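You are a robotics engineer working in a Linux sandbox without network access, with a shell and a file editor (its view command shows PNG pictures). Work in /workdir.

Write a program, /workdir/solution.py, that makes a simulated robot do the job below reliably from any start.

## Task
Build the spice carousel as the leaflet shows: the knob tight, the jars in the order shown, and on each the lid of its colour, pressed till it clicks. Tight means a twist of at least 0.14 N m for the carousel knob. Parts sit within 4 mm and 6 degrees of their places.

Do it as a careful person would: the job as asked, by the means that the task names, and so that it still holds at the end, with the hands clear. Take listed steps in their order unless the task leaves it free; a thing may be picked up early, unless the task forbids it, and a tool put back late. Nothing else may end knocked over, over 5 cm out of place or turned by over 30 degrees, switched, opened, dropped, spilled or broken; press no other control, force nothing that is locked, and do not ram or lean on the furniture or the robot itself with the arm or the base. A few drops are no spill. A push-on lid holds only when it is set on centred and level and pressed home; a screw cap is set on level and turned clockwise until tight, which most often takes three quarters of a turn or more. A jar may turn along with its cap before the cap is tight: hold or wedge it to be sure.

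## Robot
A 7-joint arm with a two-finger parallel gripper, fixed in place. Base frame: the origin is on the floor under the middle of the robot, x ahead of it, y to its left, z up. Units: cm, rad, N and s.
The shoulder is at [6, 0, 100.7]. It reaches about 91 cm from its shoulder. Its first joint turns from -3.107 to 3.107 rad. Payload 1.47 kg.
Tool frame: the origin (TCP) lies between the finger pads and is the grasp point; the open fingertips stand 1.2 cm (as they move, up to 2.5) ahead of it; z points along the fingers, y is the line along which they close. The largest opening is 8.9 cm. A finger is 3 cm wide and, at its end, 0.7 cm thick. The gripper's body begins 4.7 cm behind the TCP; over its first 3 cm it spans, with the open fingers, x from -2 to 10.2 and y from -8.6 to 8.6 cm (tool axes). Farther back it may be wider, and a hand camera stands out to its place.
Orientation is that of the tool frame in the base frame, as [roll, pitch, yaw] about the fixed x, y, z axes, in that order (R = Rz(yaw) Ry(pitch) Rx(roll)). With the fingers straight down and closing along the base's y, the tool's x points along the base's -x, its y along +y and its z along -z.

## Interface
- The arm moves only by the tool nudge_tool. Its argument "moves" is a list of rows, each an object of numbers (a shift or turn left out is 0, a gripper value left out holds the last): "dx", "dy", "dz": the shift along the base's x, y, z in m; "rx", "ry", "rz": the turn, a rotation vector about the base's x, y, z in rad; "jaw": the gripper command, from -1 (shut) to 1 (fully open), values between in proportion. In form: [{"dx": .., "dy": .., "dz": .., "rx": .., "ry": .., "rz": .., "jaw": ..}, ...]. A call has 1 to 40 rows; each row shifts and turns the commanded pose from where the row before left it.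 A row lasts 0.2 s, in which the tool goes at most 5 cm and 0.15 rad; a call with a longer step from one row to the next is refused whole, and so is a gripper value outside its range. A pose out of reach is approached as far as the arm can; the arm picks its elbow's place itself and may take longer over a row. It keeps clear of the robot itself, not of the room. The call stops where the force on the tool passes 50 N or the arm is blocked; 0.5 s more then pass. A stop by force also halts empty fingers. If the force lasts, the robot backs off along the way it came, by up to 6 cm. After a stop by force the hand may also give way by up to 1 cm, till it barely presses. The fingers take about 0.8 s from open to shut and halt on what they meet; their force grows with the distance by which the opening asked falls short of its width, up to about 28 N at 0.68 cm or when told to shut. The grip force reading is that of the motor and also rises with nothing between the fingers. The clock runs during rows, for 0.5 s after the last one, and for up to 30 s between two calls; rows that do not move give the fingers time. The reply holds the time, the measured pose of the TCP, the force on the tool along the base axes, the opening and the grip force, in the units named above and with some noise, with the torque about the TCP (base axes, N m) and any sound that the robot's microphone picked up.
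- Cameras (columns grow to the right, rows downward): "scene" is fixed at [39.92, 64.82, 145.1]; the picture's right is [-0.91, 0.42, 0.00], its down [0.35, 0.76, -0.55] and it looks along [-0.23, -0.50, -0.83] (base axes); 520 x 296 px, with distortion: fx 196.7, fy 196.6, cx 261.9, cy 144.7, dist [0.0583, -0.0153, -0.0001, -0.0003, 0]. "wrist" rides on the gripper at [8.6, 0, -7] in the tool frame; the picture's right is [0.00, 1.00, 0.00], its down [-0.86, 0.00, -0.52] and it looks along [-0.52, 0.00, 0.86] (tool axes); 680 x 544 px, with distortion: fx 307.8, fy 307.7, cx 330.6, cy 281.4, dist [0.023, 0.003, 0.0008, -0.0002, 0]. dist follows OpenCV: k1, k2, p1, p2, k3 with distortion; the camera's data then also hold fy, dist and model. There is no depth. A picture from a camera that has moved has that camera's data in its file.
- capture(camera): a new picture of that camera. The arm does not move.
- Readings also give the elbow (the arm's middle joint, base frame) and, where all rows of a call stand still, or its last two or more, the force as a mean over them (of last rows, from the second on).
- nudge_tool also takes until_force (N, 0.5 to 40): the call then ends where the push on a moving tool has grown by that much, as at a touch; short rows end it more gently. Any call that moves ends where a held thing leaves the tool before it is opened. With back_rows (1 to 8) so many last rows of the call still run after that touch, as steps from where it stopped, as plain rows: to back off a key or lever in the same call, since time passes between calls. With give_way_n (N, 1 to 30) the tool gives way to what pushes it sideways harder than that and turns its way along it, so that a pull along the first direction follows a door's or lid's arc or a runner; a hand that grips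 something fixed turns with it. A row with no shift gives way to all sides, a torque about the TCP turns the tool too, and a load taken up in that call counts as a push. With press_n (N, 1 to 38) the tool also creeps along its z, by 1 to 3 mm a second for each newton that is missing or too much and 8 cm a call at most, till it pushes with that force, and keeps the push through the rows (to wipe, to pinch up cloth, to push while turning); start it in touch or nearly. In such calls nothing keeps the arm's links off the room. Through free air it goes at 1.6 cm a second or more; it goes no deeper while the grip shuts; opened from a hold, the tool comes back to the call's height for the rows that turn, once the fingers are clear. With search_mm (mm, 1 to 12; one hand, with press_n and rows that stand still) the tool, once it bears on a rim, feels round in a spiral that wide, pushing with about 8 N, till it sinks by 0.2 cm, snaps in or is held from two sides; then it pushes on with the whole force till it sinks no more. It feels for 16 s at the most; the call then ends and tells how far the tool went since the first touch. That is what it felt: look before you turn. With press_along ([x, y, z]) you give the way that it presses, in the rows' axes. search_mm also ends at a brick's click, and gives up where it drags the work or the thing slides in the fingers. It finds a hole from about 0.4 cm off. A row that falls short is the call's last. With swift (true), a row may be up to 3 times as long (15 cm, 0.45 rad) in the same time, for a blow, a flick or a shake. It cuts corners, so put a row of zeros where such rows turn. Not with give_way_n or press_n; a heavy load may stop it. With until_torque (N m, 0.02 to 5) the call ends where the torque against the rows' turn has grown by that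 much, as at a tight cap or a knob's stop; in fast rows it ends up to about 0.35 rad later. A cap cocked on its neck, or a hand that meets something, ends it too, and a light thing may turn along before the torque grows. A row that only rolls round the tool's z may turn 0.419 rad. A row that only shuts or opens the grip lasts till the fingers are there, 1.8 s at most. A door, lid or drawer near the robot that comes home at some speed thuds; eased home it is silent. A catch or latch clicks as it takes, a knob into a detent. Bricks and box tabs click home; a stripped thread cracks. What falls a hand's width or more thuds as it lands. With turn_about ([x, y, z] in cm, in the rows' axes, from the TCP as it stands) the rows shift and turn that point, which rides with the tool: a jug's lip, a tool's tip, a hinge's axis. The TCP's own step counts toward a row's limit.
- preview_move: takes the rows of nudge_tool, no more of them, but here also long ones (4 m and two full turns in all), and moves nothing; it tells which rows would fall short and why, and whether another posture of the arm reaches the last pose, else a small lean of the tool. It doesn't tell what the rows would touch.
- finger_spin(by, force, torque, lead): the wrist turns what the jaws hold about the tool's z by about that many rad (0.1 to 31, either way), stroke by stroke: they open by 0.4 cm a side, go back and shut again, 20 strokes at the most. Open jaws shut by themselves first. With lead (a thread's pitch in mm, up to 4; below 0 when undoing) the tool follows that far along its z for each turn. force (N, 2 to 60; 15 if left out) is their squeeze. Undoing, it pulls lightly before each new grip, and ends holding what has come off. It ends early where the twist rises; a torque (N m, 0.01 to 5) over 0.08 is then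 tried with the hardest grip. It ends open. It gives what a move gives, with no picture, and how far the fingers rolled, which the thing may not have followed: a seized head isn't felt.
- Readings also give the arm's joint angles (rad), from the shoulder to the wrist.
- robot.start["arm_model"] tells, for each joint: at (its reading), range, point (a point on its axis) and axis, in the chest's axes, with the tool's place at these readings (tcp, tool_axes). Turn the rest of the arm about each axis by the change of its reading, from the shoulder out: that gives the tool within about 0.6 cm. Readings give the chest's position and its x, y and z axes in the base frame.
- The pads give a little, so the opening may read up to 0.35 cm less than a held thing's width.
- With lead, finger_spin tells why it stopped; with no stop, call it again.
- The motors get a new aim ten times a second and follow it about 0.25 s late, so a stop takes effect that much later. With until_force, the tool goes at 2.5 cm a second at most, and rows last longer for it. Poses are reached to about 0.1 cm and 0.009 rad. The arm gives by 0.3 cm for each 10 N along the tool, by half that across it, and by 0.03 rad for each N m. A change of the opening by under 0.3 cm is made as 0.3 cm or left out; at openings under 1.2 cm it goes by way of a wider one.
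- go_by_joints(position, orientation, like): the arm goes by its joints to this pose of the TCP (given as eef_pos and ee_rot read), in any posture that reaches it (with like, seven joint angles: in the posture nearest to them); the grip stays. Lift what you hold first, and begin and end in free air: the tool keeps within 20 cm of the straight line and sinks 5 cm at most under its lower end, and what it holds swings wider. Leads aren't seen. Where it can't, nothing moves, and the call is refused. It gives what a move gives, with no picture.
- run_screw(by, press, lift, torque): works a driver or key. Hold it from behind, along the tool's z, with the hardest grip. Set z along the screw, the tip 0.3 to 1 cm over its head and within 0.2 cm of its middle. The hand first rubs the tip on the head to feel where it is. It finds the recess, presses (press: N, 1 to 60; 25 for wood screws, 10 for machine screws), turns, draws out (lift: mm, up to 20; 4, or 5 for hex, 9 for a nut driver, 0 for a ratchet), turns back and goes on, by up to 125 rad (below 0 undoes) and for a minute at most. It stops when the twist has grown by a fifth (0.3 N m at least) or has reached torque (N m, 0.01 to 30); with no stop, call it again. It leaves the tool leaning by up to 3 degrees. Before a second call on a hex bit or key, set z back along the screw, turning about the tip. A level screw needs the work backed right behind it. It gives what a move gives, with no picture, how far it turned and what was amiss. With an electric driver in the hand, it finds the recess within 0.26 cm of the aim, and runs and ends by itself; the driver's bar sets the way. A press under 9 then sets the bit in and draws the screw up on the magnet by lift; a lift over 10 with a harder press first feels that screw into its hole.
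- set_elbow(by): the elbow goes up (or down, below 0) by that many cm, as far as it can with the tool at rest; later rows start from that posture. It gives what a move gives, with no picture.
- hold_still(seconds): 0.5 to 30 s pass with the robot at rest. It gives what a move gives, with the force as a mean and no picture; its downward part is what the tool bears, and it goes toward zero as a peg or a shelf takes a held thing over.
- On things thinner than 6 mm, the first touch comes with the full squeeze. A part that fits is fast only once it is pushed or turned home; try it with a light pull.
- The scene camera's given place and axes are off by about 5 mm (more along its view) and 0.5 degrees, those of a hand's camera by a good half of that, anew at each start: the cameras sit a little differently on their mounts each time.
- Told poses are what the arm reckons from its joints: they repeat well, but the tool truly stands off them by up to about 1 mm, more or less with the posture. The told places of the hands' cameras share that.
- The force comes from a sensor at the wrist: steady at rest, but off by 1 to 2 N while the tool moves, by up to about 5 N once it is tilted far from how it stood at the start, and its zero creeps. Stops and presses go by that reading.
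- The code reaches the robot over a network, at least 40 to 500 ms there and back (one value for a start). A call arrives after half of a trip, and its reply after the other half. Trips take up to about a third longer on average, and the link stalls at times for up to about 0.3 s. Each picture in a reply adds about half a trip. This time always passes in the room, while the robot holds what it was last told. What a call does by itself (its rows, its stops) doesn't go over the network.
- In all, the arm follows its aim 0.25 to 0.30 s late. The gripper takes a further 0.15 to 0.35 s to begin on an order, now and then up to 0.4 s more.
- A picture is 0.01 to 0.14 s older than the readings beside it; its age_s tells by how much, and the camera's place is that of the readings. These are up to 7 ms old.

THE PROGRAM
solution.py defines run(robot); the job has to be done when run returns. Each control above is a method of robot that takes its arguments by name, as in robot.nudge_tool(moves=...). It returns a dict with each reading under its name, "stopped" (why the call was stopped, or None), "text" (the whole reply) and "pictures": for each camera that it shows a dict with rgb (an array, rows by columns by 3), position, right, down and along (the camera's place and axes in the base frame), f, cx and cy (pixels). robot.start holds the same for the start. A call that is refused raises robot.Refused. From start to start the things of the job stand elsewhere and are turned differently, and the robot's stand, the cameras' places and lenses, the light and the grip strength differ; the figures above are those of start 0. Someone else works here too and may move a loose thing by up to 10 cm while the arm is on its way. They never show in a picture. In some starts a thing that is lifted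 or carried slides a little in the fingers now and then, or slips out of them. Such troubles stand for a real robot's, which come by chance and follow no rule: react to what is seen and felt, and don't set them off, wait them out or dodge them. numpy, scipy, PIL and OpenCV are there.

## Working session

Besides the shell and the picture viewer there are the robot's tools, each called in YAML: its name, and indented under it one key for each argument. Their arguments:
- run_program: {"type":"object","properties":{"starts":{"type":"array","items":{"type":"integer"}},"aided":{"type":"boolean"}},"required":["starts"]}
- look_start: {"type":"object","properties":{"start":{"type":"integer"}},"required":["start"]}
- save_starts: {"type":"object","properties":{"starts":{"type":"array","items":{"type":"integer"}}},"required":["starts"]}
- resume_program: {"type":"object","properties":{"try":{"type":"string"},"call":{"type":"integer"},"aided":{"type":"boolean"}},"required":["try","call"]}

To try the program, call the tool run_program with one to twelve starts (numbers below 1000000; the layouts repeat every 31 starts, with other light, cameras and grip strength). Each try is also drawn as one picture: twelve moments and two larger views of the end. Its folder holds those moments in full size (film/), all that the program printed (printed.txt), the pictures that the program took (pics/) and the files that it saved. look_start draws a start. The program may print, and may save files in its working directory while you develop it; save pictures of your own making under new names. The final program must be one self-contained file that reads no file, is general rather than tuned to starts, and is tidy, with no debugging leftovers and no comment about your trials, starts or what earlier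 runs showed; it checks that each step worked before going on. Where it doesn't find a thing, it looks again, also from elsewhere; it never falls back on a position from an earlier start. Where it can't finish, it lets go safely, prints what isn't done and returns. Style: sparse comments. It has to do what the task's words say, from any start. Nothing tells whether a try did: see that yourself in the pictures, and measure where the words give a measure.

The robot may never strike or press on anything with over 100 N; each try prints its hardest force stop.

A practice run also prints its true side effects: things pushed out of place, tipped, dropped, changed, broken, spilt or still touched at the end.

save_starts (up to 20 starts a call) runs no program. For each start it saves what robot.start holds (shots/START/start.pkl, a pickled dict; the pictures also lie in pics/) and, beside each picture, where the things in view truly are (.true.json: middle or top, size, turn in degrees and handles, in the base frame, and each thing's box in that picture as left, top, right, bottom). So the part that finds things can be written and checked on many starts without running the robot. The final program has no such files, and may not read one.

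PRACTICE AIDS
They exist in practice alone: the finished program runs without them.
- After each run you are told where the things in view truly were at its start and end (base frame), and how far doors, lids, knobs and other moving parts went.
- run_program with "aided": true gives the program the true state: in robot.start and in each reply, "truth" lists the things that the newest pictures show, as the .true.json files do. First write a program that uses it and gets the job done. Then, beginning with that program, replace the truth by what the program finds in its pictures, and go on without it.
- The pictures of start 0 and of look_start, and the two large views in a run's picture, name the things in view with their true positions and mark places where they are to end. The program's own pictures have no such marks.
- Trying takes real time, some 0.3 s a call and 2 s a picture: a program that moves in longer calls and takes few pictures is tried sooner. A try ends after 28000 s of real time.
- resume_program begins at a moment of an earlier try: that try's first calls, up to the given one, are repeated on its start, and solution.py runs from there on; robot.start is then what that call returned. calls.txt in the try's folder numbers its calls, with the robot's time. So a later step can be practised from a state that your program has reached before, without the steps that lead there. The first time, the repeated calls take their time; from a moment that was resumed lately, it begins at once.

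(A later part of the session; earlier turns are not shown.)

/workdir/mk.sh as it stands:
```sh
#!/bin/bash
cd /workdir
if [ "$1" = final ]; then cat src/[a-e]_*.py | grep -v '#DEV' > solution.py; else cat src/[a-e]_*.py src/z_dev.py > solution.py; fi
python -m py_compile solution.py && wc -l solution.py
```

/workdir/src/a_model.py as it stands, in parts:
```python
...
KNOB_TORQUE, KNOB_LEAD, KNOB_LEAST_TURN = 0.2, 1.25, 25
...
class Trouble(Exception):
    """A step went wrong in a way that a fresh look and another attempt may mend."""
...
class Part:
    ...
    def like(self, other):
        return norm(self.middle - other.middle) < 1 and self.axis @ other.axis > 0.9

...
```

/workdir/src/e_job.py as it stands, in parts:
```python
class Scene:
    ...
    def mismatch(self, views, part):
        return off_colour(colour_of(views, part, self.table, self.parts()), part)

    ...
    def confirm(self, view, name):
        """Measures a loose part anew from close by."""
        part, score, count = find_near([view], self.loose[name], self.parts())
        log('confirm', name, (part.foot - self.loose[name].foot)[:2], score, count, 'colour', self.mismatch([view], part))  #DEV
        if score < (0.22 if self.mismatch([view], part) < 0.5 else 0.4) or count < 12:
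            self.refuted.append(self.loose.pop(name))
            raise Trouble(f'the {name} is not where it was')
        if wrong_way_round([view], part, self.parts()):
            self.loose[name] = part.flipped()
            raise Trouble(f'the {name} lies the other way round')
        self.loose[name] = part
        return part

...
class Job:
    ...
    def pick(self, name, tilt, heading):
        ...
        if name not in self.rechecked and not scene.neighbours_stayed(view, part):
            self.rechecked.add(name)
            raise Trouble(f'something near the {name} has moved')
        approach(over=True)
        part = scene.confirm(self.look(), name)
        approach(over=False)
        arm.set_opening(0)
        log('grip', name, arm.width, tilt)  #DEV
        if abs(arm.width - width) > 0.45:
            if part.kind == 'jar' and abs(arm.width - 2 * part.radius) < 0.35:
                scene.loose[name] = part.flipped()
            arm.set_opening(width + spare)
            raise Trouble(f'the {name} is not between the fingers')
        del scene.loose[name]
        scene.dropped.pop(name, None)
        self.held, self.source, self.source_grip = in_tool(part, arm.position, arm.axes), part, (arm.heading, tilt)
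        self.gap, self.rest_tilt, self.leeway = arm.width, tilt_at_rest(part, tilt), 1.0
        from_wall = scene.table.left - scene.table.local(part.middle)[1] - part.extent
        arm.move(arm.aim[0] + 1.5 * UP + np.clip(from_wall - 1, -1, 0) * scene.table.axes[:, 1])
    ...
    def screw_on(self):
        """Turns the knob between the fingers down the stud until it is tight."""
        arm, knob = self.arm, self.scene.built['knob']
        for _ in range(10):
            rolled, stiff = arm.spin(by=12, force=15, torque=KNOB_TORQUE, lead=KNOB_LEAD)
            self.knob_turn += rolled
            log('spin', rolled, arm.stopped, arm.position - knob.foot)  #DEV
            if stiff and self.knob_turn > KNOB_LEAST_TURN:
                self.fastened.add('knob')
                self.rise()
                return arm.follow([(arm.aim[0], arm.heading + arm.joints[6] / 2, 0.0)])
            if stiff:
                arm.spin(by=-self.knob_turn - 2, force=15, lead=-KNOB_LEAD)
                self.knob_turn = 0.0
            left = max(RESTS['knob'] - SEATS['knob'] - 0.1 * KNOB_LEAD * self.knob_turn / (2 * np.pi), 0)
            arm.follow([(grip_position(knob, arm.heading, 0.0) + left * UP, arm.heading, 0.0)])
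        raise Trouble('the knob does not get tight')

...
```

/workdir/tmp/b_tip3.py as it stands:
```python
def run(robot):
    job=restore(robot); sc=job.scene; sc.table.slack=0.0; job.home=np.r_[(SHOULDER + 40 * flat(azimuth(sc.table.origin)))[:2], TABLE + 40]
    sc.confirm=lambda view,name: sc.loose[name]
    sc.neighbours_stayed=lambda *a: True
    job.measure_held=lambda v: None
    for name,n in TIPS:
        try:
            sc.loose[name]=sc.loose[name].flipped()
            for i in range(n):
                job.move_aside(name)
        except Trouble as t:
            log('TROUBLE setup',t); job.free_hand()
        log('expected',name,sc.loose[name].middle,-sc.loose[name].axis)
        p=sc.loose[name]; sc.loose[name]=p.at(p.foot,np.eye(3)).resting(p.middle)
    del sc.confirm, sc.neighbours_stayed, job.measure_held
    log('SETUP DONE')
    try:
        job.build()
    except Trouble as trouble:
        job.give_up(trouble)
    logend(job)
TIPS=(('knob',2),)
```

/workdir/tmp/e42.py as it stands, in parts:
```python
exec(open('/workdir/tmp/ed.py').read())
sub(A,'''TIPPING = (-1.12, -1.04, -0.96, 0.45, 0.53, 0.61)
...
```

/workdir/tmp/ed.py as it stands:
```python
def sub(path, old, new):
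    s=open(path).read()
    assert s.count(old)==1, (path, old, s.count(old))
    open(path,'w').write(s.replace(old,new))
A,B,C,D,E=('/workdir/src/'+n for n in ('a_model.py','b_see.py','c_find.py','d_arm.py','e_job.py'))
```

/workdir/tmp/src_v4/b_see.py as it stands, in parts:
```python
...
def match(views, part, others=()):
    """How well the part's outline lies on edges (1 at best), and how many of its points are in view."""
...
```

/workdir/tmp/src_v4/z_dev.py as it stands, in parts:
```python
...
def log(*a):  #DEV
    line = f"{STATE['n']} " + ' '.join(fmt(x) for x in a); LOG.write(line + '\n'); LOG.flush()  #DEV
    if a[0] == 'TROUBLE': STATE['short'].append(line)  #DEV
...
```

View /workdir/tmp/m.png

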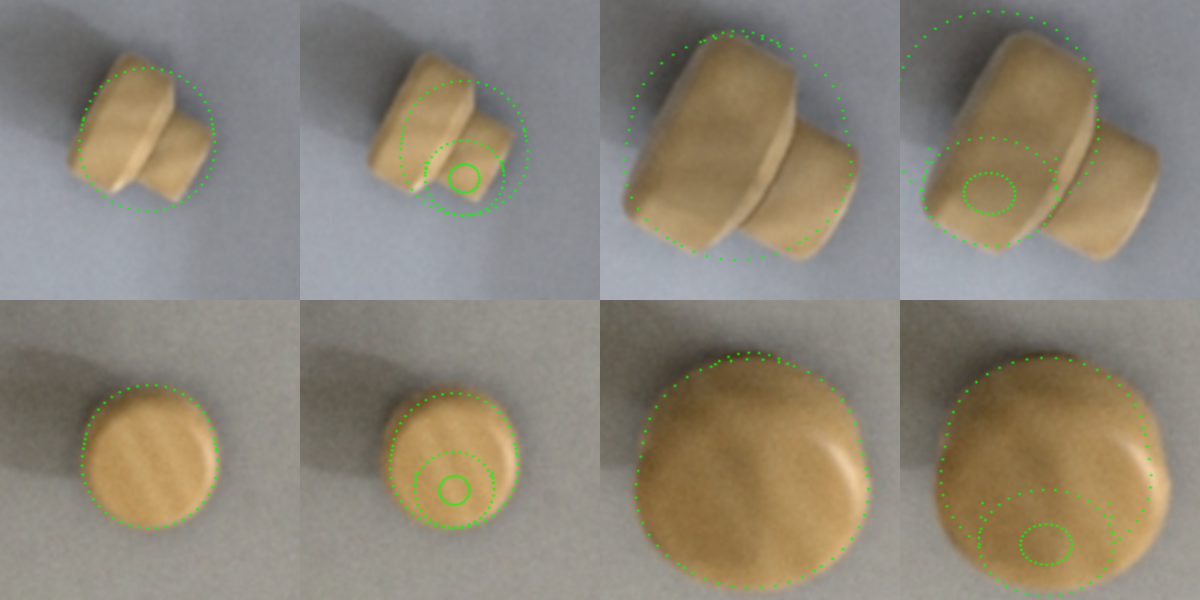

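```bash
cd /workdir; sed -n '1,/SETUP DONE/p' runs/031_start105/log.txt | grep -v option | cut -c1-200; cat > tmp/t34.py <<'E'
import re,glob,collections,numpy as np
S=collections.defaultdict(list); Hh=collections.defaultdict(list); G=collections.defaultdict(list)
for f in sorted(glob.glob('runs/02[2-8]_*/log.txt')):
    for l in open(f):
        m=re.match(r'(\d+) confirm ([a-z ]+) \[.*\] (\S+) (\d+) colour (\S+)',l)
        if m: S[m[2] if 'black' in m[2] else m[2].split()[-1]].append((float(m[3]),f[5:-8],m[1]))
        m=re.match(r'(\d+) held ([a-z ]+) \[.*\] (\S+) (\S+)',l)
        if m: Hh[m[2] if 'black' in m[2] else m[2].split()[-1]].append((float(m[3]),f[5:-8],m[1]))
        m=re.match(r'(\d+) grip ([a-z ]+) (\S+)',l)
        if m: G[m[2].split()[-1]].append(float(m[3]))
for n,D in (('confirm',S),('held',Hh)):
  for k,v in D.items():
    v.sort(); print(n,k,len(v),np.percentile([x[0] for x in v],[5,25,50,95]).round(2),[f'{a} {b}:{c}' for a,b,c in v[:7]])
for k,v in G.items(): print(k,sorted(v)[:5],sorted(v)[-5:])
E
python tmp/t34.py
```

```text
0   . 128.20 [36.77 46.47 93.42] e 0 F [-0.2  0.4  0. ] w 3.08 q [ 1.95  0.37 -1.05  1.93  0.37  0.87 -0.05] 
0 aside [24.58 59.58 74.  ] -0.10 -2.71 0.01
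0 move aside knob [-0. -0. -1.] -0.10 1.97
0 elbow 7.85 [  5.4   13.69 127.1 ]
1   . 131.10 [36.88 46.41 93.41] e [ 0.11 -0.06 -0.01] F [ 0.   0.1 -0.2] w 3.08 q [ 1.84  0.32 -0.92  1.93  0.28  0.85  0.01] {'out of reach, approached as fa': 'row 1'}
1 elbow after [  6.81  12.8  127.59] t: 131.1
eef_pos: [36.88, 46.41, 93.41]
ee_rot: [3.138, -0.18, 0.787]
ft_force: [0.0, 0.1, -0.2]
ft_torque: [-0.01, -0.02, 0.0]
width: 3.08
grip_force
2   . 133.20 [24.45 44.17 93.53] e [-0.05  0.06  0.07] F [ 0.1  0.1 -0.1] w 5.20 q [ 2.26  0.07 -1.07  2.11 -0.04  0.96  1.22] 
4   . 139.00 [24.5  44.05 81.7 ] e [ 0.   -0.06 -0.06] F [ 0.3  0.  -0.1] w 5.20 q [ 2.08  0.37 -0.89  2.22  0.3   0.67  0.99] 
6   . 141.90 [24.5  44.08 76.99] e [ 0.   -0.03  0.03] F [0.1 0.2 0.1] w 5.20 q [ 1.97  0.48 -0.76  2.23  0.42  0.57  0.92] 
7   . 143.20 [24.51 44.09 77.01] e [ 0.01 -0.02  0.05] F [0.1 0.4 0.5] w 3.56 q [ 1.97  0.48 -0.76  2.23  0.42  0.57  0.92] 
7 grip knob 3.56 -0.10
8   . 144.10 [24.5  44.13 78.54] e [0.   0.02 0.08] F [ 0.   0.1 -0.6] w 3.56 q [ 2.02  0.45 -0.81  2.23  0.4   0.6   0.93] 
9   . 148.80 [24.66 59.62 92.95] e [0.06 0.12 0.04] F [-0.1 -0.3 -0.1] w 3.56 q [ 1.67  0.55 -0.55  1.5   0.37  1.1  -0.65] 
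11   . 150.20 [24.7  59.62 86.08] e [0.1  0.12 0.07] F [-0.2 -0.2 -0.2] w 3.56 q [ 1.67  0.63 -0.53  1.59  0.43  0.95 -0.7 ] 
12   . 155.00 [24.71 59.62 77.05] e [0.11 0.12 0.54] F [-0.1  0.1  0.2] w 3.56 q [ 1.63  0.77 -0.46  1.62  0.52  0.78 -0.76] {'stopped': 'stopped in row 3: the force on the tool changed by as much as 
12 set down knob [0.11 0.12 0.04] stopped in row 3: the force on the tool changed by as much as was asked; the commanded pose now lies on the row's line, as far along as the tool got
13   . 156.50 [24.71 59.62 77.05] e [0. 0. 0.] F [-0.3  0.2 -0.2] w 5.20 q [ 1.63  0.77 -0.46  1.62  0.52  0.78 -0.76] 
14   . 158.20 [24.69 59.52 93.18] e [-0.02 -0.1  -0.05] F [-0.2  0.1 -0.2] w 5.20 q [ 1.68  0.54 -0.56  1.51  0.37  1.09 -0.66] 
14 aside [56.43 32.04 74.  ] -1.12 1.27 0.10
14 move aside knob [ 0.  0. -1.] 0.45 -1.01
15   . 163.20 [23.7  59.3  93.26] e [-0.1  -0.07  0.03] F [0.2 0.3 0. ] w 5.20 q [ 1.77  0.43 -0.43  1.71 -0.3   0.86 -1.85] 
17   . 168.70 [23.91 59.36 81.98] e [ 0.11 -0.01 -0.05] F [ 0.3  0.1 -0.3] w 5.20 q [ 1.75  0.61 -0.43  1.8  -0.29  0.6  -1.76] 
19   . 171.70 [23.79 59.39 77.04] e [-0.01  0.02  0.01] F [ 0.3  0.1 -0.3] w 5.20 q [ 1.73  0.71 -0.41  1.79 -0.31  0.52 -1.71] 
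20   . 173.70 [23.81 59.36 77.05] e [ 0.01 -0.01  0.02] F [0.3 0.1 0.1] w 3.56 q [ 1.73  0.71 -0.41  1.8  -0.31  0.52 -1.71] 
20 grip knob 3.56 0.45
21   . 174.70 [23.85 59.35 78.55] e [ 0.05 -0.02  0.02] F [ 0.3  0.3 -0.2] w 3.56 q [ 1.75  0.68 -0.44  1.8  -0.28  0.55 -1.74] 
22   . 183.40 [51.48 37.31 93.6 ] e [-4.58  3.87  0.08] F [ 0.7  0.7 -0.7] w 3.56 q [ 1.83  0.84 -1.28  1.72  0.33  0.99  1.18] 
23   . 186.20 [56.24 33.48 93.57] e [0.18 0.04 0.05] F [ 1.6  1.4 -0.5] w 3.56 q [ 1.27  1.38 -1.27  0.69  0.15  1.86  1.78] 
25   . 187.80 [56.16 33.53 85.69] e [0.1  0.09 0.09] F [ 1.5  1.4 -0.7] w 3.56 q [ 1.25  1.49 -1.21  0.68  0.18  1.8   1.87] 
26   . 192.40 [56.13 33.58 76.76] e [0.07 0.14 0.66] F [1.6 1.1 0.8] w 3.56 q [ 1.23  1.6  -1.15  0.66  0.22  1.72  2.03] {'stopped': 'stopped in row 3: the force on the tool changed by as much as was
26 set down knob [0.07 0.14 0.16] stopped in row 3: the force on the tool changed by as much as was asked; the commanded pose now lies on the row's line, as far along as the tool got
27   . 193.70 [56.21 33.56 76.77] e [ 0.08 -0.02  0.01] F [ 1.3  1.4 -0.4] w 5.20 q [ 1.23  1.6  -1.15  0.65  0.22  1.72  2.03] 
28   . 195.40 [56.16 33.54 93.13] e [ 0.03 -0.04 -0.1 ] F [ 1.4  1.1 -0.9] w 5.20 q [ 1.27  1.36 -1.2   0.71  0.09  1.84  1.83] 
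28 expected knob [56.43 32.04 75.8 ] [-0.26  0.97 -0.  ]
28 SETUP DONE
confirm turntable 105 [0.64 0.76 0.8  0.84] ['0.04 024_start57:16', '0.04 025_start81:15', '0.09 023_start5:15', '0.58 024_start39:25', '0.63 024_start46:15', '0.64 023_start17:23', '0.64 024_start46:32']
confirm ring 100 [0.65 0.76 0.81 0.85] ['0.11 023_start11:41', '0.11 023_start9:33', '0.62 024_start57:46', '0.64 023_start4:33', '0.64 025_start51:72', '0.65 023_start17:42', '0.65 024_start39:39']
confirm sleeve 96 [0.46 0.55 0.58 0.72] ['0.08 026_start61:57', '0.45 023_start12:43', '0.45 023_start2:45', '0.45 024_start39:54', '0.45 028_start92:66', '0.46 024_start11:56', '0.46 025_start53:97']
confirm knob 102 [0.54 0.61 0.68 0.81] ['0.09 023_start17:71', '0.52 023_start2:60', '0.53 024_start57:75', '0.54 023_start12:57', '0.54 024_start39:68', '0.54 028_start102:59', '0.57 024_start46:93']
confirm black jar 96 [0.46 0.49 0.52 0.59] ['0.04 028_start94:100', '0.41 023_start17:105', '0.42 028_start99:110', '0.45 023_start2:105', '0.45 023_start29:110', '0.46 023_start2:107', '0.46 024_start46:128']
confirm jar 473 [0.44 0.5  0.53 0.62] ['0.02 025_start63:167', '0.06 028_start93:112', '0.08 028_start103:151', '0.37 024_start57:152', '0.39 023_start17:117', '0.39 025_start53:174', '0.4 024_start39:116']
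confirm black lid 92 [0.51 0.6  0.66 0.78] ['0.4 024_start57:195', '0.45 023_start2:192', '0.49 024_start39:190', '0.5 023_start29:194', '0.51 025_start53:215', '0.51 028_start102:178', '0.53 024_start34:182']
confirm lid 468 [0.56 0.65 0.72 0.83] ['0.04 024_start11:178', '0.06 024_start34:248', '0.06 028_start95:190', '0.45 025_start53:263', '0.46 024_start57:243', '0.46 028_start102:227', '0.47 028_start92:231']
held turntable 64 [0.61 0.68 0.72 0.78] ['0.56 024_start57:34', '0.57 023_start2:20', '0.58 023_start17:32', '0.61 023_start17:28', '0.62 028_start102:20', '0.63 024_start39:30', '0.64 024_start52:20']
held ring 53 [0.06 0.56 0.63 0.69] ['0.03 025_start63:45', '0.03 025_start63:47', '0.05 025_start63:43', '0.07 025_start63:49', '0.26 023_start11:63', '0.26 023_start9:51', '0.29 023_start11:59']
held sleeve 53 [0.56 0.66 0.72 0.88] ['0.54 028_start103:60', '0.55 028_start103:66', '0.56 023_start2:50', '0.56 025_start53:102', '0.56 028_start103:64', '0.56 028_start95:57', '0.6 028_start103:58']
held knob 51 [0.44 0.55 0.61 0.71] ['0.37 023_start5:76', '0.39 023_start2:65', '0.41 025_start62:66', '0.46 024_start11:77', '0.48 028_start103:107', '0.49 023_start12:62', '0.49 023_start5:78']
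held black jar 46 [0.53 0.57 0.62 0.67] ['0.51 028_start92:106', '0.52 024_start57:115', '0.53 024_start46:133', '0.53 028_start93:103', '0.54 025_start53:137', '0.55 023_start29:115', '0.55 024_start49:99']
held jar 235 [0.49 0.54 0.57 0.64] ['0.4 023_start2:141', '0.46 023_start29:101', '0.46 024_start34:131', '0.46 025_start53:207', '0.47 024_start39:137', '0.47 024_start46:119', '0.47 025_start53:151']
held black lid 46 [0.66 0.72 0.78 0.91] ['0.63 025_start53:222', '0.65 028_start98:207', '0.66 023_start17:194', '0.66 023_start5:204', '0.66 024_start56:209', '0.67 024_start34:189', '0.67 024_start54:24']
held lid 232 [0.64 0.73 0.78 0.89] ['0.54 025_start53:302', '0.55 023_start29:265', '0.56 025_start59:250', '0.58 023_start4:240', '0.58 024_start57:250', '0.59 023_start2:231', '0.6 023_start17:226']
knob [3.46, 3.52, 3.52, 3.55, 3.55] [3.6, 3.6, 3.6, 3.6, 3.61]
sleeve [2.18, 2.2, 2.2, 2.2, 2.2] [2.41, 2.41, 2.41, 2.42, 2.42]
lid [4.11, 4.11, 4.11, 4.11, 4.12] [4.22, 4.22, 4.22, 4.22, 4.22]
jar [3.26, 3.26, 3.26, 3.26, 3.26] [3.41, 3.41, 3.41, 3.41, 4.16]
turntable [0.0, 2.59, 2.59, 2.59, 2.59] [2.81, 2.81, 2.81, 2.82, 2.82]
ring [2.39, 2.39, 2.4, 2.4, 2.4] [2.6, 2.6, 2.61, 2.61, 2.61]
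```

```bash
cd /workdir; cat > tmp/e43.py <<'E'
exec(open('/workdir/tmp/ed.py').read())
sub(E,'''        if score < (0.22 if self.mismatch([view], part) < 0.5 else 0.4) or count < 12:
''','''        strict = part.upright and not any(part.like(old) for old in self.refuted)
        if score < (0.37 if strict or self.mismatch([view], part) > 0.5 else 0.22) or count < 12:
''')
sub(E,"        if abs(arm.width - width) > 0.45:\n","        if not -0.45 < arm.width - width < 0.3:\n")
sub(E,'''            if stiff and self.knob_turn > KNOB_LEAST_TURN:''','''            if arm.width < 1:
                raise Trouble('the knob is not on the stud')
            if stiff and self.knob_turn > KNOB_LEAST_TURN:''')
E
python tmp/e43.py; sed -i "s/^TIPS=.*/TIPS=(('knob',3),)/" tmp/b_tip3.py; ./mk.sh; python tmp/mkresume.py 028_start105 55 tmp/b_tip3.py
```

```text
1796 solution.py
```

resume_program:
  try: "028_start105"
  call: 55

```text
start 105: the program ran to its end; ended at 980 s after 317 calls; force stops 0; side effects: none; picture: runs/032_start105/film.png
truly, at the start (base frame, cm): carousel base middle [37.0, 46.6, 81.3], turned -135.0 degrees; bamboo turntable middle [23.3, 66.9, 76.0], turned -144.0 degrees; bamboo jar ring middle [58.1, 36.9, 75.5], turned -44.0 degrees; steel sleeve middle [29.4, 36.5, 76.3], turned 43.0 degrees; red spice jar middle [12.1, 44.5, 77.5], turned 87.0 degrees; yellow spice jar middle [16.6, 39.0, 77.5], turned -32.0 degrees; green spice jar middle [5.7, 59.6, 77.5], turned -34.0 degrees; orange spice jar middle [8.9, 51.3, 77.5], turned -34.0 degrees; blue spice jar middle [24.9, 32.0, 77.5], turned -101.0 degrees; black spice jar middle [18.3, 49.5, 77.5], turned -46.0 degrees; carousel knob middle [24.6, 44.2, 75.6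], turned 132.0 degrees; red jar lid middle [42.3, 23.8, 74.8], turned 4.0 degrees; yellow jar lid middle [47.3, 16.9, 74.8], turned -4.0 degrees; green jar lid middle [40.8, 33.9, 74.8], turned -110.0 degrees; orange jar lid middle [30.5, 27.0, 74.8], turned -140.0 degrees; blue jar lid middle [44.4, 10.3, 74.8], turned 51.0 degrees
truly, at the end (base frame, cm): bamboo turntable middle [37.1, 46.7, 77.8], turned -142.0 degrees; bamboo jar ring middle [37.0, 46.7, 81.3], turned -35.0 degrees; steel sleeve middle [37.1, 46.7, 85.1], turned 43.0 degrees; red spice jar middle [41.8, 43.4, 80.1], turned 79.0 degrees; yellow spice jar middle [42.4, 49.1, 80.1], turned -32.0 degrees; green spice jar middle [37.6, 52.5, 80.1], turned 34.0 degrees; orange spice jar middle [32.2, 50.0, 80.1], turned -34.0 degrees; blue spice jar middle [31.6, 44.1, 80.1], turned -101.0 degrees; black spice jar middle [36.5, 40.8, 80.1], turned -49.0 degrees; carousel knob middle [37.0, 46.6, 89.1], turned 145.0 degrees; red jar lid middle [41.8, 43.4, 83.3], turned 3.0 degrees; yellow jar lid middle [42.4, 49.1, 83.3], turned -3.0 degrees; green jar lid middle [37.6, 52.5, 83.3], turned 12.0 degrees; orange jar lid middle [32.2, 50.0, 83.3], turned -139.0 degrees; blue jar lid middle [31.6, 44.1, 83.3], turned 127.0 degrees; black jar lid middle [36.5, 40.8, 83.3], turned 19.0 degrees
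done; 16; real; 389; cpu; 80; 48 TROUBLE knob the knob is not between the fingers; 64 TROUBLE knob the knob is not between the fingers
```

```bash
cd /workdir; sed -n '/expected/,/plan red jar/p' runs/032_start105/log.txt | grep -v '^[0-9]*   \.' | cut -c1-150 | uniq -w 40| head -120
```

```text
41 expected knob [56.43 32.04 75.6 ] [-0. -0. -1.]
41 SETUP DONE
41 plan knob 0.02 tilt 0.00 -2.92 2.95 0.00 0.01
43 confirm knob [0.6  0.48] 0.55 51 colour 0.04
45 confirm knob [ 0.22 -0.14] 0.41 63 colour 0.02
47 grip knob 2.04 0.00
48 TROUBLE knob the knob is not between the fingers
57 seated knob [-0.25 -0.18] 0.08 225 colour 0.05
57 carousel [37.03 46.49] moved [-0.01  0.03] -0.00 score 0.70 1881
57 stock 13 of 13 orange jar[ 8.9 51.3] red jar[12.1 44.5] black jar[18.3 49.5] green jar[ 5.6 59.6] yellow jar[16.6 39. ] blue jar[24.9 31.8] orange 
57 plan knob 0.02 tilt 0.00 3.11 2.68 0.00 0.01
59 confirm knob [0.6  0.43] 0.58 51 colour 0.03
61 confirm knob [ 0.28 -0.13] 0.45 62 colour 0.04
63 grip knob 2.16 0.00
64 TROUBLE knob the knob is not between the fingers
73 seated knob [-0.29 -0.24] 0.09 223 colour 0.04
73 carousel [37.02 46.47] moved [-0.01 -0.02] -0.00 score 0.71 1882
73   option knob [56.82 31.69 75.8 ] [-0.99  0.13 -0.  ] 0.34 281 0.01
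73   option knob [57.   31.69 75.6 ] [0. 0. 1.] 0.38 248 0.04
73   option knob [57.07 31.65 75.6 ] [ 0.  0. -1.] 0.58 462 0.02
73   option knob [56.81 31.68 75.8 ] [-0.99  0.14 -0.  ] 0.34 281 0.01
73   option knob [56.81 31.69 75.8 ] [-0.99  0.13  0.  ] 0.34 281 0.02
73   option knob [56.82 31.69 75.8 ] [-0.99  0.12  0.  ] 0.34 281 0.01
73   option knob [57.   31.68 75.6 ] [0. 0. 1.] 0.38 248 0.04
73   option knob [57.07 31.65 75.6 ] [ 0.  0. -1.] 0.58 462 0.02
73   option knob [56.82 31.69 75.8 ] [-0.99  0.12  0.  ] 0.34 281 0.01
73   option knob [57.   31.68 75.6 ] [0. 0. 1.] 0.38 248 0.04
73   option knob [57.07 31.65 75.6 ] [ 0.  0. -1.] 0.58 462 0.02
73   option knob [57.66 31.39 75.8 ] [-0.93  0.38  0.  ] 0.29 287 0.04
73   option knob [57.71 31.55 75.8 ] [-0.99  0.16  0.  ] 0.27 281 0.04
73   option knob [57.59 31.31 75.8 ] [-0.86  0.52 -0.  ] 0.29 284 0.03
73   option knob [ 8.06 47.56 75.8 ] [-0.1 -1.   0. ] 0.24 258 0.58
73   option knob [ 8.08 47.56 75.8 ] [-0.1 -1.   0. ] 0.24 258 0.58
73 stock 13 of 13 orange jar[ 8.8 51.2] red jar[12.1 44.4] black jar[18.3 49.5] green jar[ 5.6 59.5] yellow jar[16.6 38.9] blue jar[24.9 31.8] orange 
81 seated knob [-0.27 -0.16] 0.09 458 colour 0.06
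81 carousel [37.02 46.47] moved [0. 0.] -0.00 score 0.70 3756
81 stock 13 of 13 orange jar[ 8.8 51.2] black jar[18.3 49.5] red jar[12.1 44.4] green jar[ 5.6 59.5] yellow jar[16.6 39. ] blue jar[24.9 31.8] orange 
81 aside [56.43 32.04 74.  ] -1.04 1.27 0.07
81 move aside knob [ 0.  0. -1.] 0.53 -2.00
83 confirm knob [0.06 0.12] 0.75 112 colour 0.05
85 confirm knob [ 0.   -0.05] 0.73 112 colour 0.05
87 grip knob 3.56 0.53
90 held knob [-0.02 -0.03  0.02  0.02 -0.  ] 0.55 0.55
92 set down knob [ 0.04 -0.03 -0.03] stopped in row 3: the force on the tool changed by as much as was asked; the commanded pose now lies on the row's
94 aside [56.43 32.04 74.  ] -1.12 1.27 0.10
94 move aside knob [ 0.26 -0.97 -0.  ] 0.45 1.26
96 confirm knob [ 0.   -0.48] 0.54 72 colour 0.04
98 confirm knob [-0.14 -0.05] 0.55 65 colour 0.04
100 grip knob 3.56 0.45
103 held knob [-0.04  0.03 -0.    0.02  0.  ] 0.89 0.89
105 set down knob [-0.01  0.    0.25] stopped in row 3: the force on the tool changed by as much as was asked; the commanded pose now lies on the row'
107 plan knob 0.02 tilt 0.00 -2.66 -3.08 0.00 0.01
109 confirm knob [0.27 0.33] 0.80 51 colour 0.03
111 confirm knob [-0.04 -0.01] 0.67 62 colour 0.04
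113 grip knob 3.56 0.00
116 held knob [ 0.1  -0.06  0.01 -0.02  0.  ] 0.64 0.64
116 carousel [37.09 46.5 ] moved [0.07 0.03] 0.00 score 0.72 405
118 lowered knob [-0.05  0.14  0.05] [0.3 1.1 0.6]
119 spin 12.01 None [-0.03  0.19  4.32]
121 spin 12.01 None [-0.01  0.11  4.12]
123 spin 12.01 None [-0.06  0.16  3.8 ]
125 spin 1.52 the twist at the wrist rose to the torque asked for [-0.04  0.12  3.8 ]
128 carousel [37.04 46.51] moved [-0.05  0.01] 0.00 score 0.77 416
128 seated knob [0.03 0.  ] 0.62 62 colour 0.10
128 plan red jar 0.09 tilt 0.10 1.45 1.87 0.04 0.03
```

```bash
cd /workdir; cat > tmp/e44.py <<'E'
exec(open('/workdir/tmp/ed.py').read())
sub(E,'''            if part.kind == 'jar' and abs(arm.width - 2 * part.radius) < 0.35:
''','''            scene.refuted.append(scene.loose.pop(name))
            if part.kind == 'jar' and abs(arm.width - 2 * part.radius) < 0.35:
''')
E
python tmp/e44.py; ./mk.sh
```

```text
1797 solution.py
```

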